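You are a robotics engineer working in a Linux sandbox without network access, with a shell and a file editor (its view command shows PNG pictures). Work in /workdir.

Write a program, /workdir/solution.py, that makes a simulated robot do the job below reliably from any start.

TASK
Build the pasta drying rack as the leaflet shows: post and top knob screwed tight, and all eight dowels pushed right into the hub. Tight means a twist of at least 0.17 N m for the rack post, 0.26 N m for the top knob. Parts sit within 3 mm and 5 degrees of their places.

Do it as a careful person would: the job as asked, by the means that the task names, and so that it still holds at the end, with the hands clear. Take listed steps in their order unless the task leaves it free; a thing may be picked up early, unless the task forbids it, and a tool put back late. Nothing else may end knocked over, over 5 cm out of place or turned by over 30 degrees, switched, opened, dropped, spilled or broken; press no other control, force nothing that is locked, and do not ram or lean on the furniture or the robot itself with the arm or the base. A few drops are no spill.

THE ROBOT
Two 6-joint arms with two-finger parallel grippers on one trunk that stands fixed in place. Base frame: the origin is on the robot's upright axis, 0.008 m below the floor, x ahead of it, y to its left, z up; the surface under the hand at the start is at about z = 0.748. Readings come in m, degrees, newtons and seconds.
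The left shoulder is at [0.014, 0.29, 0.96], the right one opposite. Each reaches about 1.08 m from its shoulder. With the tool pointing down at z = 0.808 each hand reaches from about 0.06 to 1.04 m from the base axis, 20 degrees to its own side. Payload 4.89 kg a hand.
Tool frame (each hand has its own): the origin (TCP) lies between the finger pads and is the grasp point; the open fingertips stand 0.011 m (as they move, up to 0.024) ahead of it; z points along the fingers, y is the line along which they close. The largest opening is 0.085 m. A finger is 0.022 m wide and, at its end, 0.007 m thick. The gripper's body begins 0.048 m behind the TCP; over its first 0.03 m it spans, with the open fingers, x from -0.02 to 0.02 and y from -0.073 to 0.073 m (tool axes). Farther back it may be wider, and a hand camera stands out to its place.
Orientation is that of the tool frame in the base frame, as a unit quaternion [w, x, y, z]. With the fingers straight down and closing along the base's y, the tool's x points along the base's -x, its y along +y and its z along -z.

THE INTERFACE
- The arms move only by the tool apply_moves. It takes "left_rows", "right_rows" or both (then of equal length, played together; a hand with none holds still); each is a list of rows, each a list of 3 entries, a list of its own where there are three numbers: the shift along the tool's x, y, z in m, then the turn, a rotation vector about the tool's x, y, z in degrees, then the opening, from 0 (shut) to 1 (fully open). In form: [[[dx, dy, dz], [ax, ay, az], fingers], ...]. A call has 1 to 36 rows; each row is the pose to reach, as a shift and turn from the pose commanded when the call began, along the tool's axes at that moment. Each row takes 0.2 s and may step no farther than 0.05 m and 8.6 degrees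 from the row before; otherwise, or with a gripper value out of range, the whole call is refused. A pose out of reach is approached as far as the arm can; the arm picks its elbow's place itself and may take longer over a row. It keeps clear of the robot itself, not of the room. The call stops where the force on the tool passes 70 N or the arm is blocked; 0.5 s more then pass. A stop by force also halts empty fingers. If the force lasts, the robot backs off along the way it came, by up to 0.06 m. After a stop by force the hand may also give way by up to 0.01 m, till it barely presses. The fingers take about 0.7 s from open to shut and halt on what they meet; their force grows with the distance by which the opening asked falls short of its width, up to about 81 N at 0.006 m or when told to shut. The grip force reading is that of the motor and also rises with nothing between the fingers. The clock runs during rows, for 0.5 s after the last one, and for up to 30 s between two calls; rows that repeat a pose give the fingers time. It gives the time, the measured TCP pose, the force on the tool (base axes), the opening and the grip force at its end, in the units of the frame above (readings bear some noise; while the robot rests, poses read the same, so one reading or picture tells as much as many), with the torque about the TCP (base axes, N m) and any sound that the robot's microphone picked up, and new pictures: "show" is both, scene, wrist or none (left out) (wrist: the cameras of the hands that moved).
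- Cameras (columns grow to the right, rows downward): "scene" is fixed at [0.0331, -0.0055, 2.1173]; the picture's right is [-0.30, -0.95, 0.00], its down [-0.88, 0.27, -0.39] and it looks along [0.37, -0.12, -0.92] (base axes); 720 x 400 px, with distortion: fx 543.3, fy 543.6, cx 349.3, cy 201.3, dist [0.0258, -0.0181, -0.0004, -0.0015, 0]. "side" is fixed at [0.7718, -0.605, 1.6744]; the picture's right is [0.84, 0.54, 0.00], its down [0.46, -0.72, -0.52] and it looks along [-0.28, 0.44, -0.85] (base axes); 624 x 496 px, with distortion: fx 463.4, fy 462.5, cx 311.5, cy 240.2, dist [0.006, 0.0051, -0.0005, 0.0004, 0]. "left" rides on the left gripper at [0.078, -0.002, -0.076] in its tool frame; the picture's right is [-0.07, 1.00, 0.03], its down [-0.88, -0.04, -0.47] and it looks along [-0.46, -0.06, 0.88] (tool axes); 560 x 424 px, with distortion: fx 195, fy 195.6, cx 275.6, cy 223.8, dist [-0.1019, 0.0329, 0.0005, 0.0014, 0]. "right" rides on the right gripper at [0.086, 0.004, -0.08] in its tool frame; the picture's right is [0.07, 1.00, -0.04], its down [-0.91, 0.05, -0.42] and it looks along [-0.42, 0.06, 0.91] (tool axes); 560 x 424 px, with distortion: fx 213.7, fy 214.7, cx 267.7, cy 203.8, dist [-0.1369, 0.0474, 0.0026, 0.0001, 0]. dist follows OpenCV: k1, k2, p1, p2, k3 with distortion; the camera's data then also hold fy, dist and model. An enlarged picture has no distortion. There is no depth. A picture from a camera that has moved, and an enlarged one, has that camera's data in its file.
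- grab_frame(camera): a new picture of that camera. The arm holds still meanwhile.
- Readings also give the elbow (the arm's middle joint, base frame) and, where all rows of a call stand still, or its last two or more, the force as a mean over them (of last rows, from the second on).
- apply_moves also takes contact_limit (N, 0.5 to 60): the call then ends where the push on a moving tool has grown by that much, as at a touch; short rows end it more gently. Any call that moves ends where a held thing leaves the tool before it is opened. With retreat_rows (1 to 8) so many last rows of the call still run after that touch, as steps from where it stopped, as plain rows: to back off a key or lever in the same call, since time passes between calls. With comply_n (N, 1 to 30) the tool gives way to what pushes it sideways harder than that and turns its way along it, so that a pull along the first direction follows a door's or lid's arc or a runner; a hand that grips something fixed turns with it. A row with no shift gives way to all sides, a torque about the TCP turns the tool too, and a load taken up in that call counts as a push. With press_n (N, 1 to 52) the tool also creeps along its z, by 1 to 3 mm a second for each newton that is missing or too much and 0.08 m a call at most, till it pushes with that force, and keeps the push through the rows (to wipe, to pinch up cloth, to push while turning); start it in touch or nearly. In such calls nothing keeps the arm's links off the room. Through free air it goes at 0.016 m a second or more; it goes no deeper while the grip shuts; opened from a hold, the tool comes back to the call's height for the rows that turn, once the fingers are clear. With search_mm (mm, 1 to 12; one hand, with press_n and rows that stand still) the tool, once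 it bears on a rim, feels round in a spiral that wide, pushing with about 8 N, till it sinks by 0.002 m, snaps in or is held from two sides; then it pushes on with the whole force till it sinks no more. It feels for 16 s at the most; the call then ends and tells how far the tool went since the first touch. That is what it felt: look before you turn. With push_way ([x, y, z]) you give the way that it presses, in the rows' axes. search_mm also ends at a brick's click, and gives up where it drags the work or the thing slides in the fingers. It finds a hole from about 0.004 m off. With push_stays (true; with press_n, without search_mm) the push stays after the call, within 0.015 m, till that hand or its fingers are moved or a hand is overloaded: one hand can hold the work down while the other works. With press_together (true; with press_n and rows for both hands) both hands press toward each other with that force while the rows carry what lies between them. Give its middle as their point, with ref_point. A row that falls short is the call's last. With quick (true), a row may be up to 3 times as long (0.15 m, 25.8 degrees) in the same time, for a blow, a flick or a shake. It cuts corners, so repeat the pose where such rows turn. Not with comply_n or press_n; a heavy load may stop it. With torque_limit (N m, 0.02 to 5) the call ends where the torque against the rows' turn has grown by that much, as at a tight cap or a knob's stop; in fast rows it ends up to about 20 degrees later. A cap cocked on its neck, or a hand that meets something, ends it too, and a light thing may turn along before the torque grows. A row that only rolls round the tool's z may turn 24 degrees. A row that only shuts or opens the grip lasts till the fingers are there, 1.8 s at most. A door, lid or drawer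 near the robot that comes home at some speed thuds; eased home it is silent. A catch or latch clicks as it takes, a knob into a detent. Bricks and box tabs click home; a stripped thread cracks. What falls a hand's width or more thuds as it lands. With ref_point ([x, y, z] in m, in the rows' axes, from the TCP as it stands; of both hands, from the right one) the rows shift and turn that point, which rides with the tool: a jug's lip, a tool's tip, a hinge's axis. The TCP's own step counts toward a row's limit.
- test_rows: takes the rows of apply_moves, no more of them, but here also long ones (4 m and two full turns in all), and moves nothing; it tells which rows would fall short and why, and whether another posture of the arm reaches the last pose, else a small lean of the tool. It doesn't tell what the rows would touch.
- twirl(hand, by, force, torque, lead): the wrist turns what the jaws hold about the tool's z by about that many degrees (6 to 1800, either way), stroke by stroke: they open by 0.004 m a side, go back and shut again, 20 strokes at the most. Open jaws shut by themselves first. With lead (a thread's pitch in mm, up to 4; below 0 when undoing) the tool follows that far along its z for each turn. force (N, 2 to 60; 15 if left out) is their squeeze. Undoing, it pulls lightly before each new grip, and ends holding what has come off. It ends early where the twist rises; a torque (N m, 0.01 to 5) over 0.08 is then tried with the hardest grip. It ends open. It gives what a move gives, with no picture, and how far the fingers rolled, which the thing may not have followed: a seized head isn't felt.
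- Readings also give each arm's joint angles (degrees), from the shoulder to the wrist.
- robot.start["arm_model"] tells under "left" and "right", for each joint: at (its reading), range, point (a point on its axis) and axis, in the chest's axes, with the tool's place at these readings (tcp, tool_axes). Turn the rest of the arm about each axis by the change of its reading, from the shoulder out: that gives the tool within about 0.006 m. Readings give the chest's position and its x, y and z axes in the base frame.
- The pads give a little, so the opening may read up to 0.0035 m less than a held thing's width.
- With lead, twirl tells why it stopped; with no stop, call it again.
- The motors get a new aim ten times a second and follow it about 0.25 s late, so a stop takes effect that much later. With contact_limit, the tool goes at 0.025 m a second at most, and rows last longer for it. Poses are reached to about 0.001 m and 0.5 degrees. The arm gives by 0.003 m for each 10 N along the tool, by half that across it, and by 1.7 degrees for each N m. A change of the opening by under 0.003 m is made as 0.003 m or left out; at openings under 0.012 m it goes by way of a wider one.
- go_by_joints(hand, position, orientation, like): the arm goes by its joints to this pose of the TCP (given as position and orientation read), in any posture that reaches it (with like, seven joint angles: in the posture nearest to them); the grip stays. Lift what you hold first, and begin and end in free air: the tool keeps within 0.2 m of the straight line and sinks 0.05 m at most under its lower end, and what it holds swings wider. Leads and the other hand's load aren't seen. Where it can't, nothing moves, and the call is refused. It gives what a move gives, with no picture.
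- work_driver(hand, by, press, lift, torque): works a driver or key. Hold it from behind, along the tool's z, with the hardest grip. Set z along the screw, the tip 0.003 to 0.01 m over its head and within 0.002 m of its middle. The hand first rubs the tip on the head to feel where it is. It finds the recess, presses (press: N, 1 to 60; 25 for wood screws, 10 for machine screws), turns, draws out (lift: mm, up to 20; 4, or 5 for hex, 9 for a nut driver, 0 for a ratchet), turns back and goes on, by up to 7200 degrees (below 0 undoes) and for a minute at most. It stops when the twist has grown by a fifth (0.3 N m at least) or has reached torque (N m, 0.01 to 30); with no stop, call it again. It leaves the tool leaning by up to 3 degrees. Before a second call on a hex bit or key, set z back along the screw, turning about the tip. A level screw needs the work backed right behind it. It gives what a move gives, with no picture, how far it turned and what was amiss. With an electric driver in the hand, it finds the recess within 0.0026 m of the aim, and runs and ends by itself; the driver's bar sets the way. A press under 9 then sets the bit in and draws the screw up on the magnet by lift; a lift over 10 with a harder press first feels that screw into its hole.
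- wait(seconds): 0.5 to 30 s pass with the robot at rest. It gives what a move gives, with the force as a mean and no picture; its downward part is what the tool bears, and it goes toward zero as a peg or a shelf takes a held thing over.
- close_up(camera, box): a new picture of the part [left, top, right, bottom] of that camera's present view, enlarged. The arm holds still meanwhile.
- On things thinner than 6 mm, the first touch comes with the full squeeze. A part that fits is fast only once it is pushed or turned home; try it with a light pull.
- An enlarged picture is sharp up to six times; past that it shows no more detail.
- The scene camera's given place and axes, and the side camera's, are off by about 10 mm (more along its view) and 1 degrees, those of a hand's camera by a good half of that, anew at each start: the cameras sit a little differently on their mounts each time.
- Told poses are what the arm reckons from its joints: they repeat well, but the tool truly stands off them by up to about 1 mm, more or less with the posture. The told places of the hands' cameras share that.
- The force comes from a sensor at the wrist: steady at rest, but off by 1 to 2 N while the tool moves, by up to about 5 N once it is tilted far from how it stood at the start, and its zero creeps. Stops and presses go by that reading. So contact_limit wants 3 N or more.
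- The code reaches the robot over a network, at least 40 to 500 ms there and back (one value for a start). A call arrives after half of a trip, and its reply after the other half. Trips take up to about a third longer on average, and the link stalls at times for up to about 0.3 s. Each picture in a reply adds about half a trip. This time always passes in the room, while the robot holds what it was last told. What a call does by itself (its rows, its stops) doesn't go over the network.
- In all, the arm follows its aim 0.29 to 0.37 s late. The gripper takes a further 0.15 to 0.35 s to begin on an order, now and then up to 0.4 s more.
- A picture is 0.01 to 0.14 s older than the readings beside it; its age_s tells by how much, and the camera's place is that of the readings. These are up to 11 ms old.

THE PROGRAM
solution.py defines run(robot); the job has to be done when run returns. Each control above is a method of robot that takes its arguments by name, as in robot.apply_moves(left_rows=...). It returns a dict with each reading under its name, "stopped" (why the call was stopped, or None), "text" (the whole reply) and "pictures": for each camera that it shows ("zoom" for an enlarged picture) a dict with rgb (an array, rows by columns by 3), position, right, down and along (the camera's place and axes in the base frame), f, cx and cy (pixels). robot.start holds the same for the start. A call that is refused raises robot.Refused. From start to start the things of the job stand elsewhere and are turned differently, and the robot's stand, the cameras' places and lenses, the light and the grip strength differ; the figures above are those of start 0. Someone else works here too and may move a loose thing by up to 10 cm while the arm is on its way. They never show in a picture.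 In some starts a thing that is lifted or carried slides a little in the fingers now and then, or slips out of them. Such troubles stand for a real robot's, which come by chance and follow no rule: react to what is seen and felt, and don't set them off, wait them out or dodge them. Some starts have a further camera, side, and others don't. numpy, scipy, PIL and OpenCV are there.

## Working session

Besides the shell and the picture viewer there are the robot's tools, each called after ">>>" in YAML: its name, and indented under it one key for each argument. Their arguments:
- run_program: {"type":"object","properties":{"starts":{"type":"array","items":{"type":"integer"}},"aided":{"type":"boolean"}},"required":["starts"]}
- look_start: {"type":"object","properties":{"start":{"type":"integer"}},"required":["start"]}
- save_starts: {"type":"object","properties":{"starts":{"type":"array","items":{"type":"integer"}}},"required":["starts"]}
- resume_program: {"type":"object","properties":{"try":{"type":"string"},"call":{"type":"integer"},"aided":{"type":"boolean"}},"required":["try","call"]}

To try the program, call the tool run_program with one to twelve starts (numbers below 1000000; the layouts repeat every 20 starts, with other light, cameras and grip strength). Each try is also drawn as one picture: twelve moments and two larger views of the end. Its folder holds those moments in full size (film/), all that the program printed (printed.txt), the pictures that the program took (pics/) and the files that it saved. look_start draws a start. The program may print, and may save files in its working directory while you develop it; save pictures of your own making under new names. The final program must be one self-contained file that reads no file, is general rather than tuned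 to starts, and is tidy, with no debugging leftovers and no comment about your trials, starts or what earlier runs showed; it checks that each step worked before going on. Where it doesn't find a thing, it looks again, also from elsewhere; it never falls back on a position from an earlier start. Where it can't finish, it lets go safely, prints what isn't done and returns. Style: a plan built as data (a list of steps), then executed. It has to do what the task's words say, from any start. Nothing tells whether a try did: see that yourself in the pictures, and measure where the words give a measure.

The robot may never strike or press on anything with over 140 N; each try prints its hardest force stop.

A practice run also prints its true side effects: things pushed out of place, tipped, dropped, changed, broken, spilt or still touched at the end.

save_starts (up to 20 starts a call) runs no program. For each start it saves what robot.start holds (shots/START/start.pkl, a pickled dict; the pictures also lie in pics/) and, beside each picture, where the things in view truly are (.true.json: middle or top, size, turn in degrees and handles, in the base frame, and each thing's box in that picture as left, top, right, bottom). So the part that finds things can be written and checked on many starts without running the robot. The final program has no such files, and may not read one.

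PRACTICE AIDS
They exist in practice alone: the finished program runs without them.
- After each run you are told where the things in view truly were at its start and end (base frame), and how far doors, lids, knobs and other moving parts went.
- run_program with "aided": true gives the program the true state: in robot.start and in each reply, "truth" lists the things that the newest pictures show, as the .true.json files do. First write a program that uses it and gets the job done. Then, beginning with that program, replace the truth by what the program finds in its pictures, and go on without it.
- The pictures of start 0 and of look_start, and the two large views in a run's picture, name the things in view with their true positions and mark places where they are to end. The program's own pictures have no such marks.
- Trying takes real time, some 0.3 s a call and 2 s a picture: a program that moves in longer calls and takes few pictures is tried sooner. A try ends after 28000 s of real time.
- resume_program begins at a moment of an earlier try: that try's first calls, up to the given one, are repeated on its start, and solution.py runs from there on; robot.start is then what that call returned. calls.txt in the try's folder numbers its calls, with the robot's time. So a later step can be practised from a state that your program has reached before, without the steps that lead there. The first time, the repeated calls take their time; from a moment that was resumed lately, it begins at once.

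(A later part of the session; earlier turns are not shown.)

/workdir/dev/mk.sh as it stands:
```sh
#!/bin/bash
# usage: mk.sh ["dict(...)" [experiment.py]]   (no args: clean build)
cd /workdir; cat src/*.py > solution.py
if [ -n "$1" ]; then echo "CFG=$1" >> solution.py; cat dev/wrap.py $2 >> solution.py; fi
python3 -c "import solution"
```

```bash
cd /workdir && tail -c +29001 src/70_bench.py; cat src/75_rack.py
```

```text
# ---------------------------------------------------------------- the growing rack

@dataclass
class Stance:
    """A hand on something that turns about the rack's axis. It may swing tool from low to high degrees."""

    hand: Hand
    tilt: float
    tool: np.ndarray
    about: np.ndarray
    low: float
    high: float
    angle: float = 0.0

    def at(self, angle):
        return turned(self.tool, UP * angle, self.about)

    def recentre(self, point):
        self.tool, self.about = shifted(self.tool, point - self.about), point

    def swing_to(self, angle, rate=22, lead=0.0, **options):
        """Swings by rate degrees a row, sinking by lead each clockwise turn. Tells whether it was stopped."""
        rate = min(rate, 22 if abs(axis_of(self.tool)[2]) > 0.9999999 else 8)
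        angles = np.linspace(self.angle, angle, 2 + int(abs(angle - self.angle) / rate))[1:]
        stopped = self.hand.play([shifted(self.at(a), UP * lead * (a - self.angle) / 360) for a in angles], **options)
        if stopped:
            reached = bearing(self.hand.now[:3, 1]) - bearing(self.tool[:3, 1])
            angle = (self.angle + angle) / 2 + wrap(reached - (self.angle + angle) / 2)
        self.recentre(self.about + UP * lead * (angle - self.angle) / 360)
        self.angle = angle
        return bool(stopped)

    def let_go_to(self, width, angle):
        hand = self.hand
        if hand.opening < width + 0.01:
            hand.grip(width + 0.014)
        if norm(rotation_vector(inverse(hand.aim) @ self.at(self.angle))) > 1e-6:
            hand.glide(self.at(self.angle))
        self.swing_to(angle)

    def regrip(self, width, angle):
        """Lets go, swings to angle and grips again. Returns the wrench on the free hand there."""
        hand = self.hand
        self.let_go_to(width, angle)
        zero = (hand.wrench() + hand.weigh()) / 2
        hand.grip(0)
        if abs(hand.width - width) > 0.004:
            raise Setback("the part to be turned is not between the fingers")
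        return zero

    def twist(self, zero):
        """The torque with which the work resists a clockwise turn."""
        force, torque = self.hand.wrench() - zero
        return (torque + np.cross(place(self.hand.now) - self.about, force))[2]


class Rack(Bench):
    """Keeps track of what stands on the foot, and sets and screws parts on top of it."""

    def __init__(self, robot):
        super().__init__(robot)
        self.hub_yaw, self.filled = 0.0, set()
        self.turned_by = {POST_KIND: 0.0, KNOB_KIND: 0.0}

    def on_axis(self, height):
        return self.base + UP * height * self.scale

    def seat_of(self, kind):
        """Where a part sits in the finished rack."""
        height = {FOOT_KIND: 0, POST_KIND: FOOT_TOP, HUB_KIND: FOOT_TOP + POST_SHOULDER,
                  KNOB_KIND: FOOT_TOP + POST_SHOULDER + HUB_HEIGHT}[kind]
        return pose(self.on_axis(height), rotation(UP * self.hub_yaw * (kind is HUB_KIND)))

    def dowel_seat(self, hub, hole, out=0.0):
        """The pose of a dowel in one of the hub's holes, drawn back by out."""
        way = heading(45 * hole)
        bottom = (way * (HUB_FACE - HOLE_DEPTH) + UP * HOLE_HEIGHT) * self.scale
        return hub @ pose(bottom + way * out, axes_along(way, UP))

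    def note_fitted(self, kind):
        self.wanted[kind] -= 1
        self.outline_rack()

    def outline_rack(self, finished=False):
        """Tells the pilot what stands on the foot now, or what will stand there in the end."""
        balls = [np.empty((0, 4))]
        hub = self.along(self.seat_of(HUB_KIND), HOLE_HEIGHT)
        if finished or not self.wanted[POST_KIND]:
            top = self.along(self.seat_of(KNOB_KIND), 0 if self.wanted[KNOB_KIND] else 0.025)
            balls.append(balls_along(self.on_axis(0.04), top, 0.018, 12))
        if finished or not self.wanted[HUB_KIND]:
            balls.append([[*hub, 0.038 * self.scale]])
        for hole in np.arange(0, 8, 0.5) if finished else self.filled:
            way = heading(self.hub_yaw + 45 * hole) * self.scale
            balls.append(balls_along(hub + way * 0.05, hub + way * 0.17, 0.013, 7))
        self.pilot.rack = np.vstack(balls)

    def sight_rack(self, hand, kind, hiders=(), rise=0.0):
        """Measures a fitted part with this hand's camera, and takes the rack's axis from it."""
        guess = shifted(self.seat_of(kind), UP * rise)
        points = self.extent(kind, guess)
        view = hand.close_up(points[points[:, 2] > points[:, 2].max() - 0.07])
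        hiders = [*hiders, *((DOWEL, self.scaled(self.dowel_seat(self.seat_of(HUB_KIND), hole))) for hole in self.filled)]
        lean, spins = (1.0, (0, -15, 15)) if kind is HUB_KIND else (0.05, (0,))
        guesses = [guess @ nudge([0, 0, 0, 0, 0, spin]) for spin in spins]
        part, support = self.best_fit([view], kind, guesses, [0.005, 0.005, 0.002, lean, lean, 8], 0.012, 0.7,
                                      about=pose(self.along(guess, kind.length - 0.02)), hiders=hiders)
        if support < 0.55:
            raise Setback(f"the {kind.name} is not seen where the rack should stand")
        self.base = level(self.along(part, kind.length - 0.02)) + UP * self.table
        if kind is HUB_KIND:
            self.hub_yaw = bearing(part[:3, 0])
        self.outline_rack()
        return part

    # -- setting a part out where it can be taken from

    def bother(self, hand, places):
        """For each place on the table, how hard it will be to fetch a part from there once the dowels are in."""
        self.outline_rack(finished=True)
        tools = [pose(at + UP * 0.035, leaning(hand.outward(at), 10)) for at in places]
        strains = [self.pilot.strain(hand, [tool, shifted(tool, UP * 0.15)]) for tool in tools]
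        self.outline_rack()
        return strains + 2 * ramp(norm(places - self.base) - 0.17 * self.scale, 0.08, 0.02)

    def free_places(self, hand):
        """The free places that best suit the part in this hand, as (cost, place)."""
        room = self.pilot.room
        places = room.free_places[norm(level(room.free_places - place(hand.now))) < 0.5]
        others = np.array([at for spots in self.spots.values() for at, _ in spots] + [self.base])
        costs = self.bother(hand, places) + ramp(cdist(level(places), level(others)).min(axis=1), 0.17, 0.08)
        costs += 0.3 * norm(places - hand.arm.base) + 1.5 * norm(level(places - place(hand.now)))
        costs += 0.6 * ramp(room.beyond_edges(places).max(axis=-1), -0.18, -0.07)
        return [(costs[number], places[number]) for number in np.argsort(costs)[:16]]

    def holding_over(self, load, at, yaw, tilt, height):
        """The tool pose that has a carried part's middle at this height over a place."""
        return pose(at + UP * height, leaning(yaw, tilt)) @ pose(-self.along(load.in_hand, load.kind.length / 2))

    def set_out(self, find):
        """Stands a knob or a hub upright on a free place, and looks at it again."""
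        hand = self.take(find, self.grasp_by_middle(find))
        lean = np.degrees(np.arctan2(*-axis_of(hand.load.in_hand)[::2]))
        options, tilts = [], np.linspace(LEAST_TILT, MOST_TILT, 3) if find.upset else [lean]
        for (cost, at), yaw in itertools.product(self.free_places(hand), range(0, 360, 30)):
            tools = [self.holding_over(hand.load, at, yaw, tilt, height) for height in (0.02, 0.09) for tilt in tilts]
            cost += self.pilot.strain(hand, tools)
            if cost < np.inf:
                cost += 0.005 * self.pilot.leg_cost(hand, hand.angles, hand.arm.solve(tools[-1]))
                options.append((cost + 2 * self.clutter_under(self.pilot.room.top, tools[-1], hand.width), at, yaw))
        if not options:
            raise Setback(f"there is no free place for the {find.kind.name}")
        _, at, yaw = cheapest(options)
        self.stand_up(hand, functools.partial(self.holding_over, hand.load, at, yaw), lean)
        self.spots[find.kind] = [(at, 0)]
        return self.locate(find.kind, self.hands)

    def stand_up(self, hand, holding, lean):
        """Sets down a part that would be upright with the fingers at lean, tipping it from grip to grip if need be."""
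        def landing(lean):
            lands = next(lands for lands in (0, 90, -90, 180) if LEAST_TILT - 12 < wrap(lean - lands) < MOST_TILT + 12)
            return lands, np.clip(wrap(lean - lands), LEAST_TILT, MOST_TILT)

        load, (lands, tilt) = hand.load, landing(lean)
        clear = load.kind.radius + 0.02
        self.pilot.travel(hand, holding(tilt, 0.09))
        hand.feel(holding(tilt, 0.005), 0.004)
        while lands:
            height = self.along(hand.now @ load.in_hand, load.kind.length / 2)[2] - self.table + 0.001
            far, hand.load = LEAST_TILT if lands > 0 else MOST_TILT, None
            hand.grip(load.width + 0.009)
            hand.follow([holding(step, height) for step in np.linspace(tilt, far, 14)])
            hand.grip(0)
            hand.load, (lands, tilt) = load, landing(lands + far)
            hand.move(holding(far, clear), 0.01)
            hand.follow([holding(step, clear) for step in np.linspace(far, tilt, 16)])
            hand.feel(holding(tilt, 0.005), 0.003)
        self.let_go(hand)

    # -- setting a part on top

    @staticmethod
    def upright_over(in_hand, point, yaw):
        """The tool pose, coming from yaw, that holds a part upright with its lower end at point."""
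        spine = axis_of(in_hand)
        carried = pose(place(in_hand), axes_along(spine, np.cross([0, 1, 0], spine)))
        return pose(point, rotation(UP * yaw)) @ inverse(carried)

    def placing(self, kind, hand, in_hand):
        """The best way to bring a carried part over the rack, as (cost, yaw, tool pose to look from)."""
        tip = self.on_axis(FOOT_STUD if kind is POST_KIND else FOOT_TOP + POST_LENGTH)
        options = []
        for turn in range(-90, 91, 15):
            yaw = hand.outward(tip) + turn
            over = self.upright_over(in_hand, tip + UP * 0.025, yaw)
            seated = self.upright_over(in_hand, place(self.seat_of(kind)), yaw)
            for away in (180,) if kind is POST_KIND else (-90, 90):
                look = shifted(over, heading(yaw + away) * 0.075)
                cost = self.pilot.strain(hand, [look, over, seated, shifted(seated, UP * 0.05)])
                options.append((cost + 0.002 * abs(turn - 30 * (kind is KNOB_KIND)), yaw, look))
        return cheapest(options)

    def bring(self, kind):
        """Fetches a part for the top of the rack with the hand, and in the grip, that suit it best."""
        def onward(hand, in_hand):
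            cost = self.placing(kind, hand, in_hand)[0]
            if kind is KNOB_KIND and cost < np.inf:
                tool = self.upright_over(in_hand, self.on_axis(FOOT_TOP + POST_LENGTH), hand.outward(self.base))
                cost += 60 / (10 + np.ptp(self.pilot.sweep(hand, [tool], self.base)))
            return cost

        find = self.locate(kind, self.hands)
        for _ in range(3):
            grasp = None if find.upset else self.best_grasp(find, self.hands, onward)
            if grasp and (kind.rod or grasp.cost < TOO_AWKWARD):
                return self.take(find, grasp)
            find = self.set_out(find)
        raise Setback(f"the {kind.name} cannot be taken as it lies")

    def lower_on(self, hand, under, tip, sinks):
        """Lines the carried part up with the part under it, and lowers it until it rests sinks below that part's tip."""
        kind, sinks = hand.load.kind, sinks * self.scale
        for attempt in range(3):
            cost, yaw, look = self.placing(kind, hand, hand.load.in_hand)
            if cost > TOO_AWKWARD:
                raise Setback(f"the {kind.name} cannot be brought over the rack as it is held")
            if attempt:
                hand.move(look)
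            else:
                self.pilot.travel(hand, look)
            carried = self.sight_load(hand)
            top = self.along(self.sight_rack(hand, under, [(kind.shape, self.scaled(carried))]), tip)
            touching = self.upright_over(hand.load.in_hand, top, yaw)
            seated = place(touching)[2] - sinks
            hand.move(shifted(touching, UP * 0.02))
            hand.settle(shifted(touching, UP * 0.005))
            touched = hand.feel(shifted(touching, -UP * (sinks + 0.012)))
            if touched and place(hand.now)[2] > seated + 0.003:
                hand.play([hand.aim] * 2, press_n=9, search_mm=4, push_way=(-hand.aim[2, :3]).tolist())
                hand.aim = hand.now
            if touched and (-0.005 < place(hand.now)[2] - seated < 0.003 or kind is not HUB_KIND and hand.holds_fast(UP, 0.003)):
                return
            hand.move(shifted(hand.aim, UP * (place(touching)[2] + 0.025 - place(hand.aim)[2])), 0.005)
        raise Setback(f"the {kind.name} does not go onto the {under.name}")

    # -- turning things about the rack's axis

    def take_stance(self, stance, kind, rise=0.0):
        """Comes down with open fingers round a fitted part, after a look at it."""
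        hand, expected = stance.hand, self.along(self.seat_of(kind), kind.length - 0.02) + UP * rise
        hand.opening = FULL_OPENING
        self.pilot.travel(hand, shifted(stance.tool, UP * kind.headroom))
        part = self.sight_rack(hand, kind, rise=rise)
        stance.recentre(stance.about + self.along(part, kind.length - 0.02) - expected)
        hand.opening = kind.waist * self.scale + 0.016
        hand.settle(stance.tool, 0.012)

    def turning_stance(self, kind, holding):
        """The stance that turns a part in the fewest strokes. holding(yaw, tilt) gives the tool pose on the part."""
        options = []
        for hand, tilt in itertools.product(self.hands, TOP_TILTS):
            tool = holding(hand.outward(self.base), tilt)
            if self.pilot.strain(hand, [tool, shifted(tool, UP * kind.headroom)]) < np.inf:
                about = level(self.base) + UP * place(tool)[2]
                stance = Stance(hand, tilt, tool, about, *self.pilot.sweep(hand, [tool], about))
                stroke = min(stance.high - stance.low, 300) * (2 if tilt == 0 else 1)
                if stroke >= 40:
                    options.append((3 * tilt + 100 * norm(place(hand.now) - about) - stroke, stance))
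        if not options:
            raise Setback(f"neither hand can turn the {kind.name}")
        return cheapest(options)[1]

    def screw_down(self, stance, thread):
        """Turns clockwise until the thread resists: in whole strokes at first, in short steps near its end."""
        kind, width = thread.kind, thread.kind.waist * self.scale
        zero, give_up = None, max(self.turned_by[kind], thread.free_turn) + 1300
        while self.turned_by[kind] < give_up:
            if zero is None or stance.angle <= stance.low:
                zero = stance.regrip(width, stance.high)
            turn = min(max(thread.free_turn - self.turned_by[kind], 20), stance.angle - stance.low)
            if stance.swing_to(stance.angle - turn, lead=THREAD_PITCH * self.scale):
                raise Setback(f"the hand was stopped while turning the {kind.name}")
            self.turned_by[kind] += turn
            if stance.twist(zero) > SNUG:
                stance.hand.weigh()
                if stance.twist(zero) > 0.7 * SNUG:
                    return
        raise Setback(f"the {kind.name}'s thread does not come to an end")

    def tighten(self, stance, thread, press):
        """Twists in small steps, pressing down so that the foot stays put. Returns the torque that was held."""
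        hand, width = stance.hand, thread.kind.waist * self.scale
        zero = stance.regrip(width, stance.angle)
        torques, yielded = [0.0, 0.0], 0.0
        while np.mean(torques[-2:]) < thread.aimed and yielded < 9 and len(torques) < 18 and stance.angle > stance.low:
            step = np.clip((thread.aimed * 1.1 - torques[-1]) * thread.windup, 1, 5)
            stance.angle -= step
            hand.follow([shifted(stance.at(stance.angle), -UP * press * ARM_GIVE)] * 3)
            torques.append(stance.twist(zero))
            yielded += max(step, 2.5) * (FOOT_GRIP < torques[-1] < max(torques[:-1]) + 0.01 * step)
        hand.glide(stance.at(stance.angle), 0.003)
        hand.grip(width + 0.014)
        return np.convolve(torques, [0.5, 0.5]).max()

    def hold_foot(self, hand):
        """Presses shut fingers on the foot, if there is room. Returns the pose to leave by, or None."""
        options = []
        for aside, tilt, roll in itertools.product(range(-60, 61, 20), (30, 40, 48), (-160, -140, 140, 160, 180)):
            yaw = hand.outward(self.base) + aside
            tip = self.on_axis(FOOT_TOP + 0.008) - heading(yaw) * 0.062 * self.scale
            tool = pose(tip, leaning(yaw, tilt) @ rotation(UP * roll)) @ pose(-UP * fingertip_reach(0))
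            poses = [tool, shifted(tool, UP * 0.02), shifted(tool, UP * 0.06 - heading(yaw) * 0.08)]
            options.append((self.pilot.strain(hand, poses, self.rig.other(hand).angles) + 0.005 * tilt, *poses))
        cost, tool, above, outside = cheapest(options)
        if cost > 4:
            return None
        hand.opening = 0
        self.pilot.travel(hand, outside)
        if not hand.feel(above, 0.005, 8) and hand.feel(shifted(tool, -UP * 0.015), 0.003):
            if place(hand.now)[2] < place(tool)[2] + 0.008:
                hand.glide(shifted(hand.aim, -UP * 22 * ARM_GIVE), 0.003)
        return outside

    def tighten_with_help(self, stance, thread):
        helper = self.rig.other(stance.hand)
        outside = self.hold_foot(helper)
        torque = self.tighten(stance, thread, 30 if outside is None else 8)
        if outside is not None:
            helper.glide(shifted(helper.aim, UP * 0.03), 0.005)
            helper.move(outside)
            self.rest(helper)
        return torque

    def screw_tight(self, thread, holding):
        """Screws a part that stands on its thread down and tight. holding(part, yaw, tilt) gives the tool pose."""
        kind = thread.kind
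        proud = max(thread.free_turn + 200 - self.turned_by[kind], 0) / 360 * THREAD_PITCH * self.scale
        stance = self.turning_stance(kind, functools.partial(holding, shifted(self.seat_of(kind), UP * proud)))
        self.rest(self.rig.other(stance.hand))
        self.take_stance(stance, kind, proud)
        torque = 0.0
        for press, margin in ((20, 1.8), (None, 1.5), (30, 1.4), (None, 1.3), (14, 1.15)):
            if torque < SNUG:
                self.screw_down(stance, thread)
            stance.let_go_to(kind.waist * self.scale, min(max(20, stance.low + 50), stance.high))
            torque = self.tighten(stance, thread, press) if press else self.tighten_with_help(stance, thread)
            if torque > margin * thread.needed:
                self.let_go(stance.hand, kind.headroom)
                return
        raise Setback(f"the {kind.name} does not come tight")
```

```bash
cd /workdir && cat src/80_dowels.py src/90_plan.py
```

```text
# ---------------------------------------------------------------- the dowels

@dataclass
class Team:
    """One hand holds the hub while the other pushes dowels along way.

    offset leads from a place as the holder's camera sees it to the same place as the pusher's does.
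    """

    holder: Stance
    pusher: Hand
    way: np.ndarray
    offset: np.ndarray = None


@dataclass
class Push:
    """What was felt in a push: how far it went, the force at which the dowel slid, and whether it hit bottom."""

    gone: float = 0.0
    sliding: float = 0.0
    home: bool = False


class Doweller(Rack):
    """Pushes dowels into the hub with both hands."""

    def __init__(self, robot):
        super().__init__(robot)
        self.team = None
        self.started = None
        self.friction = 0.0

    def choose_dowel(self):
        """The pusher and the spot to take the next dowel from. Those that the rack will overhang come first."""
        options = []
        for (number, (point, yaw)), hand in itertools.product(enumerate(self.spots[DOWEL_KIND]), self.hands):
            find = Find(DOWEL_KIND, self.lying_poses(DOWEL_KIND, point + UP, point, yaw, DOWEL_KIND.lies)[0])
            cost = 0.1 * self.best_grasp(find, [hand], lambda *_: 0).cost + 10 * norm(point - self.base)
            cost += 8 * ramp(hand.flank * (self.base[1] - point[1]), 0, 0.15)
            options.append((cost + 3 * bool(self.team and self.team.pusher is not hand), hand, number))
        if not options or cheapest(options)[0] == np.inf:
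            raise Setback("no loose dowel is in view and in reach")
        return cheapest(options)[1:]

    def facing_seat(self, way, out):
        """The pose of a dowel that is pushed into the hub along way, drawn back by out."""
        return self.dowel_seat(pose(place(self.seat_of(HUB_KIND)), rotation(UP * bearing(-way))), 0, out)

    def plan_team(self, pusher):
        """Finds a way to push such that the other hand can hold the collar with its fingers in line with it."""
        holder, hub = self.rig.other(pusher), self.seat_of(HUB_KIND)
        options = []
        for turn, side, tilt in itertools.product(range(-70, 71, 10), (-90, 90), TOP_TILTS):
            yaw = pusher.outward(self.base) + turn
            hold = self.hold_on(HUB_KIND, hub, yaw + side, tilt)
            cost = self.pilot.strain(holder, [hold, shifted(hold, UP * HUB_KIND.headroom)])
            if cost < np.inf:
                near, far = (self.hold_on(DOWEL_KIND, self.facing_seat(heading(yaw), out), 0, DOWEL_KIND.tilts[0])
                             for out in (0, 0.05))
                cost += self.pilot.strain(pusher, [near, far, shifted(far, UP * 0.05)], holder.arm.solve(hold))
                cost += 0.008 * tilt + 0.001 * abs(turn) + 0.002 * abs(wrap(yaw + side - holder.outward(self.base)))
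                options.append((cost, yaw, hold, tilt))
        teams = []
        for cost, yaw, hold, tilt in sorted(options, key=lambda option: option[0])[:12]:
            stance = Stance(holder, tilt, hold, place(hub), *self.pilot.sweep(holder, [hold], self.base))
            if cost < TOO_AWKWARD and stance.high - stance.low >= 30:
                teams.append((cost + 30 / min(stance.high - stance.low, 120), Team(stance, pusher, heading(yaw))))
        if not teams:
            raise Setback("the hands cannot both reach the hub")
        return cheapest(teams)[1]

    def form_team(self, pusher):
        """Puts the other hand on the hub's collar, and lets both cameras agree on where the hub is."""
        if self.team and self.team.pusher is pusher:
            return
        self.release_hub()
        team = self.plan_team(pusher)
        holder = team.holder.hand
        self.rest(pusher)
        self.take_stance(team.holder, HUB_KIND)
        holder.grip(0)
        if abs(holder.width - HUB_KIND.waist * self.scale) > 0.004:
            raise Setback("the fingers did not close on the hub")
        pusher.opening = FULL_OPENING
        tool = self.hold_on(DOWEL_KIND, self.facing_seat(team.way, 0.035), 0, DOWEL_KIND.tilts[0])
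        self.pilot.travel(pusher, shifted(tool, UP * 0.045))
        seen = self.sight_rack(pusher, HUB_KIND, gripper_hiders(holder.now, holder.width))
        team.offset = self.along(seen, HOLE_HEIGHT) - self.along(self.sight_rack(holder, HUB_KIND), HOLE_HEIGHT)
        if norm(team.offset) > 0.005:
            raise Setback("the two cameras disagree about the hub")
        self.team = team

    def release_hub(self):
        if self.team:
            team, self.team = self.team, None
            self.let_go(team.holder.hand, HUB_KIND.headroom)

    def present(self, holes):
        """Turns the hub until the nearest of these holes faces the pusher. Returns that hole."""
        stance = self.team.holder

        def missing(hole):
            return wrap(bearing(-self.team.way) - self.hub_yaw - 45 * hole)

        def within_sweep(angle):
            return np.clip(angle, stance.low, stance.high)

        def carry_to(angle):
            before = stance.angle
            stopped = abs(angle - before) > 0.3 and stance.swing_to(angle, 8, torque_limit=0.6)
            self.hub_yaw += stance.angle - before
            if stopped:
                raise Setback("the hub does not turn freely")

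        self.rest(self.team.pusher)
        hole = min(holes, key=lambda hole: abs(missing(hole)))
        for _ in range(10):
            if abs(stance.angle + missing(hole)) > 5:
                carry_to(within_sweep(stance.angle + missing(hole) + within_sweep(-missing(hole))))
                stance.regrip(HUB_KIND.waist * self.scale, within_sweep(-missing(hole)))
                continue
            carry_to(stance.angle + missing(hole))
            self.sight_rack(stance.hand, HUB_KIND)
            if abs(missing(hole)) < 2:
                return hole
        raise Setback("the hub does not follow the fingers")

    @staticmethod
    def carrying_to(seat, in_hand):
        """The tool pose that holds a dowel at seat."""
        return seat @ inverse(pose(place(in_hand), axes_along(axis_of(in_hand), -UP)))

    def pushing_strain(self, hand, in_hand):
        tools = [self.carrying_to(self.facing_seat(self.team.way, out), in_hand) for out in (0, 0.06)]
        return self.pilot.strain(hand, tools + [shifted(tools[1], UP * 0.04)], self.team.holder.hand.angles)

    def sight_dowel(self, hub, at):
        """The pose of the carried dowel, which should be at the given pose, as both hands' cameras see it."""
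        holder, offset = self.team.holder.hand, self.team.offset
        witness = holder.close_up([self.along(at, -0.015) - offset, self.along(at, 0.08) - offset])
        witness.told = shifted(witness.told, offset)
        return self.sight_load(self.team.pusher, [witness], [(HUB, self.scaled(hub))])

    def line_up(self, hub, hole):
        """Brings the carried dowel in line with a hole, a little way off."""
        hand = self.team.pusher
        ready = self.dowel_seat(hub, hole, HOLE_DEPTH * self.scale + 0.02)
        for _ in range(4):
            if self.pushing_strain(hand, hand.load.in_hand) > TOO_AWKWARD:
                break
            hand.move(self.carrying_to(ready, hand.load.in_hand), 0.015)
            error = inverse(ready) @ self.sight_dowel(hub, ready)
            if norm(place(error)) < 0.003 and norm(axis_of(error)[:2]) < 0.03:
                return
        raise Setback("the dowel cannot be lined up with its hole")

    def push(self, way, travel, entry=0.0, sliding=0.0):
        """Pushes along way until the dowel stalls after about travel, while the holder keeps the hub where it is.

        It gives up if the dowel sticks before it has gone as far as entry.
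        """
        hands = hand, holder = self.team.pusher, self.team.holder.hand
        zero = hand.weigh()[0]
        hub = self.along(self.seat_of(HUB_KIND), HOLE_HEIGHT)
        aims, starts = (hand.aim, holder.aim), (hand.now, holder.now)
        bending = np.cross(hub - place(hand.now), way) * WRIST_GIVE
        push, brace, shift = Push(sliding=sliding), holder.aim, np.zeros(3)
        drift = force = stiff = 0.0
        while not push.home and force < (16 if push.gone < entry else MOST_PUSH) and push.gone < travel + 0.004:
            closing = 0.005 if 8 < force < 24 and push.gone > entry else 0.003 if force < 50 else 0.002
            shift = shift + way * (closing * (1 - 0.45 * stiff) - drift)
            brace = shifted(starts[1] @ inverse(holder.now) @ brace, -way * 0.45 * stiff * closing)
            goal = shifted(turned(aims[0], bending * force, place(aims[0])), shift)
            if self.rig.play({hand: [goal] * 3, holder: [brace] * 3}):
                break
            felt = hand.wrench()[0] - zero
            advance, drift = ((apply(one.now @ inverse(start), hub) - hub) @ way for one, start in zip(hands, starts))
            before, push.gone, force = push.gone, advance - drift, -felt @ way
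            stiff = np.clip(1 - (push.gone - before) / closing, 0, 1) * (force > 3)
            if stiff < 0.6 and push.gone < travel - 0.001:
                push.sliding = max(push.sliding, force)
            push.home = push.gone > travel - 0.002 and stiff > 0.7 and force > min(push.sliding + 9, MOST_PUSH - 2)
            across = felt + way * force
            shift = shift + unit(across) * np.clip(norm(across) - 1, 0, 4) * 0.7 * ARM_GIVE
        eased = shifted(aims[0], shift + way * (push.gone - shift @ way)), aims[1]
        self.rig.play({one: line(one.aim, goal, fewest=4) for one, goal in zip(hands, eased)})
        return push

    def twist_fast(self, way):
        """Twists a dowel that went in easily until its hole grips it, and pushes it home. Returns the twist and the push."""
        hand, twist = self.team.pusher, 0
        for turn in (0, 28, -56):
            twist += turn
            hand.glide(turned(hand.aim, way * turn, place(hand.aim @ hand.load.in_hand)), 0.004)
            if hand.holds_fast(-way, 0.002):
                return twist, self.push(way, 0, sliding=10)
        hand.glide(turned(hand.aim, -way * twist, place(hand.aim @ hand.load.in_hand)), 0.004)
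        self.withdraw(way, HOLE_DEPTH + 0.015)
        raise Setback("the hole does not grip the dowel")

    def withdraw(self, way, distance):
        hand = self.team.pusher
        hand.glide(shifted(hand.aim, -way * distance), 0.004)
        self.started, hand.load.engaged = None, False

    def insert_dowel(self):
        """Fetches a dowel and pushes it into the next hole, as far as the grip on it allows."""
        hand, spot = self.choose_dowel()
        self.form_team(hand)
        free = [hole for hole in range(8) if hole not in self.filled]
        crosswise = [hole for hole in free if all((hole - other) % 2 == 0 for other in self.filled)]
        hole = self.present(crosswise or free)
        find = self.locate(DOWEL_KIND, [hand], spot)
        load = self.take(find, self.best_grasp(find, [hand], self.pushing_strain)).load
        depth = HOLE_DEPTH * self.scale
        outside = self.dowel_seat(self.seat_of(HUB_KIND), hole, depth + 0.04)
        self.pilot.travel(hand, shifted(self.carrying_to(outside, load.in_hand), UP * 0.04))
        for up, aside in ((0, 0), (0.001, 0), (-0.001, 0), (0, 0.001), (0, -0.001)):
            hub = shifted(self.sight_rack(self.team.holder.hand, HUB_KIND), self.team.offset)
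            self.line_up(hub, hole)
            seat = self.dowel_seat(hub, hole)
            hand.settle(self.carrying_to(seat @ nudge([up, aside, depth + 0.004, 0, DOWEL_DROOP, 0]), load.in_hand), 0.008)
            travel = place(inverse(seat) @ hand.now @ load.in_hand)[2]
            self.started, load.engaged, way = hole, True, -axis_of(seat)
            push = self.push(way, travel, travel - depth + 0.0045)
            proud = place(inverse(seat) @ self.sight_dowel(hub, seat))[2]
            if proud < depth - 0.0045:
                self.leave_dowel(way, push, proud)
                return
            self.withdraw(way, 0.015)
        raise Setback("the dowel does not find its hole")

    def leave_dowel(self, way, push, proud):
        """Lets go of a dowel that is in its hole, proud short of the bottom."""
        hand, twist = self.team.pusher, 0
        if push.sliding < LOOSE and proud < 0.003:
            twist, push = self.twist_fast(way)
        self.friction = push.sliding if proud < 0.003 else 0.0
        self.filled.add(self.started)
        if push.home and proud < 0.002:
            self.finish_dowel()
        tip, hand.load = place(hand.aim @ hand.load.in_hand), None
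        hand.grip(hand.width + 0.02)
        if twist:
            hand.glide(turned(hand.aim, -way * twist, tip))
        self.draw_back(hand, 0.05)

    def press_dowel(self):
        """Pushes the dowel that was started, on its outer end, with shut fingers."""
        hole = self.started
        self.filled.add(hole)
        self.outline_rack()
        self.form_team(self.team.pusher if self.team else self.hands[0])
        hand, holder = self.team.pusher, self.team.holder.hand
        if heading(self.hub_yaw + 45 * hole) @ self.team.way > -0.997:
            self.present([hole])
        hub = self.sight_rack(holder, HUB_KIND)
        guess = self.dowel_seat(hub, hole, 0.006)
        view = holder.close_up(self.extent(DOWEL_KIND, guess))
        dowel, support = self.best_fit([view], DOWEL_KIND, [guess], [0.001, 0.001, 0.004, 2, 2, 0.01], 0.008,
                                       about=guess, hiders=[(HUB, self.scaled(hub))] + gripper_hiders(hand.now, hand.width))
        if support < 0.5:
            self.started = None
            self.filled.remove(hole)
            raise Setback("the dowel did not stay in its hole")
        way, gap = -axis_of(dowel), HOLE_DEPTH * self.scale + 0.002
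        end = place(self.dowel_seat(hub, hole)) - way * (DOWEL_LENGTH * self.scale + gap) + self.team.offset
        options = []
        for tilt, below in ((0, 0.008), (12, 0.002), (25, 0.002)):
            tool = pose(end - UP * below, leaning(bearing(way), tilt)) @ pose([0.011, 0, -fingertip_reach(0)])
            options.append((self.pilot.strain(hand, [tool, shifted(tool, UP * 0.05)], holder.angles) + 0.03 * tilt, tool))
        tool = cheapest(options)[1]
        hand.opening = 0
        self.pilot.travel(hand, shifted(tool, UP * 0.05))
        hand.settle(tool, 0.01)
        push = self.push(way, gap + (place(tool) - place(hand.now)) @ way, sliding=self.friction)
        hand.move(shifted(hand.aim, -way * 0.015))
        self.draw_back(hand, 0.05)
        if not push.home:
            raise Setback("the dowel does not go home")
        self.finish_dowel()

    def finish_dowel(self):
        self.started = None
        self.note_fitted(DOWEL_KIND)


# ---------------------------------------------------------------- the steps of the leaflet

@dataclass(frozen=True)
class Thread:
    """A screwed joint: degrees that it surely turns freely, torques needed and aimed at, degrees for each N m."""

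    kind: Kind
    free_turn: float
    needed: float
    aimed: float
    windup: float


POST_THREAD = Thread(POST_KIND, free_turn=1150, needed=0.17, aimed=0.42, windup=8)
KNOB_THREAD = Thread(KNOB_KIND, free_turn=1700, needed=0.26, aimed=0.65, windup=25)


class Builder(Doweller):
    """Each step checks its own result and raises Setback if it has to be tried again."""

    def survey(self):
        views = self.overview()
        self.find_foot(views)
        self.map_room(views)
        for hand in self.hands:
            if not hand.camera.calibrated:
                views += self.calibrate(hand)
        self.map_room(views)

    def move_knob_aside(self):
        if not self.spots[KNOB_KIND]:
            raise Setback("no loose knob is in view")
        point = level(self.spots[KNOB_KIND][0][0]) + UP * self.table
        if min(self.bother(hand, point[None])[0] for hand in self.hands) > 0.9:
            self.set_out(self.locate(KNOB_KIND, self.hands))

    def set_post(self):
        hand = self.bring(POST_KIND)
        self.lower_on(hand, FOOT_KIND, FOOT_STUD, 0.0055)
        hand.load = None
        self.note_fitted(POST_KIND)
        hand.grip(hand.width + 0.03)
        hand.play(line(hand.aim, hand.aim @ pose(-UP * 0.08), 0.02))

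    def screw_post(self):
        def holding(post, yaw, tilt):
            return pinch(self.along(post, POST_SHOULDER - 0.003), 0.011, yaw, tilt, POST_KIND.waist * self.scale)

        self.screw_tight(POST_THREAD, holding)

    def set_hub(self):
        hand = self.bring(HUB_KIND)
        self.lower_on(hand, POST_KIND, POST_LENGTH, POST_LENGTH - POST_SHOULDER)
        self.hub_yaw = bearing((hand.now @ hand.load.in_hand)[:3, 0])
        self.note_fitted(HUB_KIND)
        self.let_go(hand, HUB_KIND.headroom)

    def fit_dowel(self):
        if self.started is None:
            self.insert_dowel()
        if self.started is not None:
            self.press_dowel()

    def set_knob(self):
        """Sets the knob on the post's stud, turns it, and pulls lightly to feel that the thread has caught."""
        hand = self.bring(KNOB_KIND)
        self.lower_on(hand, HUB_KIND, POST_LENGTH - POST_SHOULDER, 0.0015)
        about = place(hand.now @ hand.load.in_hand)
        stance = Stance(hand, 0, shifted(hand.aim, -UP * 0.001), about, *self.pilot.sweep(hand, [hand.aim], about))
        stance.swing_to(max(stance.low, -170), 8, THREAD_PITCH * self.scale)
        hand.glide(shifted(hand.aim, UP * 0.001))
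        if not hand.holds_fast(UP, 0.003):
            raise Setback("the knob has not caught the thread")
        self.turned_by[KNOB_KIND] = -stance.angle
        self.note_fitted(KNOB_KIND)
        self.let_go(hand, KNOB_KIND.headroom)

    def screw_knob(self):
        self.screw_tight(KNOB_THREAD, functools.partial(self.hold_on, KNOB_KIND))

    def clear_hands(self):
        self.rest(*self.hands)

    def free_hands(self):
        """Lets go of the rack, and puts a part that is still carried back on the table."""
        self.team = None
        for hand in sorted(self.hands, key=lambda hand: not hand.load):
            if hand.load and not hand.load.engaged and not hand.feel(self.raised(hand, 0.06), 0.004, 8):
                self.put_down(hand, hand.load.source)
            elif norm(place(hand.now) - place(hand.rest)) > 0.02:
                self.let_go(hand, POST_KIND.headroom)
            self.rest(hand)

    def recover(self):
        self.free_hands()
        if all(hand.camera.calibrated for hand in self.hands):
            views = self.overview()
            self.find_foot(views)
            self.outline_rack()
            self.find_parts(views)


# ---------------------------------------------------------------- the plan

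PLAN = [
    ("find the parts", Builder.survey),
    ("put the top knob where the dowels will not overhang it", Builder.move_knob_aside),
    ("stand the post on the foot's stud", Builder.set_post),
    ("screw the post tight", Builder.screw_post),
    ("slide the hub onto the post", Builder.set_hub),
    *[(f"push dowel {number} into the hub", Builder.fit_dowel) for number in range(1, 9)],
    ("let go of the hub", Builder.release_hub),
    ("start the top knob on its thread", Builder.set_knob),
    ("screw the top knob tight", Builder.screw_knob),
    ("take the hands away", Builder.clear_hands),
]
ATTEMPTS = 6


def succeeds(robot, name, *actions):
    try:
        for action in actions:
            action()
    except (Setback, robot.Refused) as trouble:
        print(f"Trying to {name}: {trouble}")
        return False
    return True


def run(robot):
    builder = Builder(robot)
    for number, (name, step) in enumerate(PLAN):
        action = functools.partial(step, builder)
        tries = [[action]] + [[builder.recover, action]] * (ATTEMPTS - 1)
        if not any(succeeds(robot, name, *actions) for actions in tries):
            any(succeeds(robot, "let go", builder.free_hands) for _ in range(3))
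            print("Not done: " + "; ".join(name for name, _ in PLAN[number:]))
            return
    print("The rack is built.")
```

```bash
cd /workdir && dev/mk.sh "dict(fails=8)" && wc -l solution.py && cat dev/wrap.py && ls runs | tail -5 && df -h . | tail -1
```

```text
2290 solution.py


# ======== development wrapper (not part of the final program)
import pickle as _pk, time as _tm, traceback as _tb, os as _os, builtins as _bi, sys as _sys
np.set_printoptions(precision=3,suppress=True,linewidth=200)
class _D: n=0; fit=0; f=None; t0=_tm.time(); clock=0; truth=[]; b=None; fails=0
def log(*a):
    _D.f=_D.f or open('log.txt','w'); _bi.print(f'[{_D.n} {_D.clock:.0f}s]',*a,file=_D.f,flush=True)
def print(*a):
    log('PRINT',*a); _bi.print(*a); _D.fails+=1
    if _D.fails>CFG.get('fails',99) : raise _Stop()
class _Stop(Exception): pass
class _Proxy:
    def __init__(s,r): s._r=r; s.start=r.start; s.Refused=r.Refused
    def __getattr__(s,name):
        def call(**k):
            r=getattr(s._r,name)(**k); _D.n+=1; _D.clock=r.get('clock',_D.clock)
            if r.get('truth'): _D.truth=r['truth']
            if name=='apply_moves':
                extra=[l[:150] for l in r['text'].split('\n') if l and not l.startswith(('left_','right_','chest','clock','left joints','right joints'))]
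                if extra: log('  note',extra)
                who=[f.name for f in _tb.extract_stack()]
                for h in('left','right'):
                    if h+'_rows' in k and set(who)&set(CFG.get('trace',())): log('   ',who[-4],h[0],len(k[h+'_rows']),r[h+'_position'],'Z',(Rotation.from_quat(np.roll(r[h+'_orientation'],-1)).as_matrix()[:2,2]*57.3).round(1),'F',r[h+'_ft_force'],'T',r[h+'_ft_torque'],'w',r[h+'_grip_width'],r[h+'_gripper_force'])
            return r
        return call
_fit=fit
def fit(sights,*a):
    x,sup=_fit(sights,*a); _D.last=(sights,x,sup)
    who=[f.name for f in _tb.extract_stack() if f.name in('calibrate','locate','take','sight_rack','sight_load','press_dowel')][-1:]
    key=(id(sights[0].view),id(sights[0].shape)); 
    if key!=getattr(_D,'key',None): _D.key=key; _D.best=-1; _D.fit+=1
    if sup>_D.best:
        _D.best=sup; ims=[]
        for q in sights[:2]:
            im=q.view.rgb.copy(); ok=(np.abs(q.misfit(x))<1+0.0003*q.density)&(q.trust>0.3)
            for p,o in zip(q.pixels_at(x),ok): cv2.circle(im,tuple(np.rint(p*16).astype(int).tolist()),16,(0,255,255) if o else (255,0,0),-1,cv2.LINE_AA,4)
            ims.append(cv2.resize(im,(560,424)))
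        im=np.hstack(ims)
        cv2.putText(im,'%.2f'%sup,(3,32),0,.5,(255,255,0)); _os.makedirs('fits',exist_ok=True); cv2.imwrite(f'fits/{_D.n:03d}_{"".join(who)}.jpg',im[...,::-1])
    return x,sup
def _dump(name,views,**k):
    V=[]
    for v in views:
        d=dict(v.__dict__); d['rgb']=cv2.imencode('.jpg',v.rgb,[cv2.IMWRITE_JPEG_QUALITY,97,cv2.IMWRITE_JPEG_SAMPLING_FACTOR,cv2.IMWRITE_JPEG_SAMPLING_FACTOR_444])[1]; d['camera']=(v.camera.seat,v.camera.correction); V.append(d)
    _os.makedirs('cases',exist_ok=True); _pk.dump(dict(views=V,truth=_D.truth,**k),open(f'cases/{_D.n:04d}_{name}.pkl','wb'))
_best_fit=Bench.best_fit
def _bf(b,views,kind,guesses,*a,**k):
    r=_best_fit(b,views,kind,guesses,*a,**k)
    who=[f.name for f in _tb.extract_stack() if f.name in('locate','take','sight_rack','sight_load','press_dowel')][-1]
    shapes={id(globals()[n]):n for n in('FOOT','POST','HUB','DOWEL','KNOB','BLOCK')}
    k=dict(k,hiders=[(shapes[id(s)],at) for s,at in k.get('hiders',())])
    _dump(who+'_'+kind.name,views,kind=kind.name,guesses=guesses,args=a,opts=k,scale=b.scale,base=b.base,result=r,now=[h.now for h in b.hands]); return r
Bench.best_fit=_bf
_NAMES={'foot':'marble foot','post':'rack post','hub':'rack hub','dowel':'drying dowel','knob':'top knob'}
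def _err(b,kind,part):
    c=b.along(part,(0.032 if kind.name=='foot' else kind.length)/2); T=[t for t in _D.truth if t['name']==_NAMES[kind.name]]
    s=f'{kind.name} at {(c*1000).round().astype(int)} ax {axis_of(part)} sup {_D.best:.2f}'
    if T: t=min(T,key=lambda t:norm(c-t['centre'])); s+=f" err {((c-t['centre'])*1000).round(1)} true yaw {t['yaw']} tilt {t['tilt']}"
    return s
def _hook(cls,name,after):
    if not hasattr(cls,name): return
    f=getattr(cls,name)
    def g(*a,**k):
        r=f(*a,**k); after(r,*a,**k); return r
    setattr(cls,name,g)
_hook(Bench,'locate',lambda r,b,kind,*a,**k:log('locate',_err(b,kind,r.part),len(r.views)))
_hook(Bench,'take',lambda r,b,*a,**k:log('fetched',r.side,'w',r.width,'in_hand',place(r.load.in_hand)*1000,axis_of(r.load.in_hand)))
_hook(Bench,'calibrate',lambda r,b,h:log('calibrated',h.side,place(h.camera.correction)*1000,'s %.4f'%b.scale,_err(b,FOOT_KIND,pose(b.base))))
_hook(Bench,'find_parts',lambda r,b,v:log('spots',{k.name:[tuple((p[:2]*1000).round().astype(int).tolist()) for p,*_ in s] for k,s in b.spots.items()}))
_hook(Bench,'map_room',lambda r,b,v:cv2.imwrite('room.png',(b.pilot.room.heights.clip(0,1)**.5*255).astype(np.uint8)[::-1,::-1]))
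_hook(Builder,'sight_rack',lambda r,b,h,kind,*a,**k:log('rack',h.side,_err(b,kind,r),'yaw %.1f'%b.hub_yaw))
_hook(Builder,'sight_load',lambda r,b,h,*a,**k:log('load',_err(b,h.load.kind,r),'in_hand',place(h.load.in_hand)*1000,axis_of(h.load.in_hand)))
_hook(Builder,'take_stance',lambda r,b,s,*a,**k:log('stance',s.hand.side,'tilt',s.tilt,s.low,s.high))
_hook(Builder,'screw_down',lambda r,b,s,t:log('screw_down turned',b.turned_by[t.kind]))
_hook(Builder,'tighten',lambda r,*a,**k:log('tighten',r))
_hook(Stance,'twist',lambda r,s,z:log('   twist %.2f at %.1f'%(r,s.angle),(s.hand.wrench()-z)[0].round(1)))
def _team(r,b,*a):
    if b.team is not getattr(_D,'team',None): _D.team=b.team; log('team way %.0f'%bearing(b.team.way),'offset',b.team.offset*1000)
_hook(Builder,'form_team',_team)
_hook(Builder,'push',lambda r,b,w,t,*a,**k:log('pushed %.1f of %.1f sliding %.0f home %s'%(r.gone*1000,t*1000,r.sliding,r.home)))
def _route(r,p,h,e):
    c=max(p.crowding(h,np.linspace(a,b,30)).max() for a,b in zip(r,r[1:]))
    if c>0.6: log('  route',h.side,len(r),'crowding %.2f'%c,'ends',p.crowding(h,[r[0],r[-1]]))
_hook(Pilot,'route',_route)
def _grasps(r,b,find,*a):
    if find.top: log('grasp cost %.2f'%r[0],r[1].side,'z',axis_of(r[3]).round(2))
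_hook(Bench,'best_grasp',_grasps); _hook(Bench,'grasp_by_middle',_grasps)
_hook(Hand,'holds_fast',lambda r,h,*a:log('holds_fast',r))
_hook(Builder,'hold_foot',lambda r,b,h:log('hold_foot',r is not None,axis_of(h.now),h.wrench()[0]))
_KINDS={k.name:k for k in(FOOT_KIND,POST_KIND,HUB_KIND,DOWEL_KIND,KNOB_KIND)}
class _P(_pk.Pickler):
    def persistent_id(s,o):
        if isinstance(o,Kind): return ('kind',o.name)
        if isinstance(o,_Proxy): return ('robot',0)
        if isinstance(o,type) and o.__module__==__name__: return ('class',o.__name__)
        if isinstance(o,View) or isinstance(o,np.ndarray) and (o.size>1e6 or o.shape==(424,560)): return ('field',0)
def _state(robot,b):
    T=robot.grab_frame(camera='side' if 'side' in robot.start['pictures'] else 'scene').get('truth') or []; _D.n+=1
    g=lambda n:[t for t in T if t['name']==n]; s=' '.join(f"{n[-4:]} {(np.array(t['centre'])*1000).round().astype(int)} y{t['yaw']:.0f} t{t['tilt']}" for n in('marble foot','rack post','rack hub','top knob') for t in g(n))
    log('TRUE',s)
    for h in g('rack hub'):
        D=[(np.array(t['centre'])-h['centre']) for t in g('drying dowel')]
        log('DOWELS',sorted((round((bearing(d)-h['yaw'])/45)%8,round(float(norm(level(d))-.096*b.scale)*1000,1),round(float(d[2]+.008*b.scale)*1000,1)) for d in D if norm(d)<.13 and h['centre'][2]>.9))
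_run=run
def run(robot):
    global PLAN,Builder
    px=_Proxy(robot); B=Builder; first=0
    if CFG.get('state'):
        class U(_pk.Unpickler):
            def persistent_load(s,i): return {'kind':lambda:_KINDS[i[1]],'robot':lambda:px,'class':lambda:globals()[i[1]],'field':lambda:None}[i[0]]()
        first,_D.n,b=U(open(CFG['state'],'rb')).load(); r=b.pilot.room
        r.field=np.float32(ndimage.distance_transform_edt(~(np.arange(0,.8,.01)<=r.heights[...,None]))*.01); Builder=lambda r:b
    def stepper(i,name,f):
        def g(b,*a):
            _D.b=b; log('== STEP',i,name,'real %.0f'%(_tm.time()-_D.t0))
            if i>2 and _D.truth: _state(robot,b)
            if i: _os.makedirs('state',exist_ok=True); _P(open(f'state/{i:02d}_{_D.n}.pkl','wb')).dump((i,_D.n,b))
            if i>=CFG.get('stop',99): raise _Stop()
            return f(b,*a)
        return g
    PLAN=[(p[0],stepper(i,*p[:2]),*p[2:]) for i,p in enumerate(PLAN)][first:]
    try:
        if 'experiment' in globals(): experiment(b if CFG.get('state') else B(px),px)
        else: _run(px)
    except _Stop: pass
    except Exception: log(_tb.format_exc()); _bi.print('CRASH')
    log('END real %.0f'%(_tm.time()-_D.t0))
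034_start112
035_start112
036_start112
037_start112
038_start112
/dev/vda        252G  4.2G   77G   6% /
```

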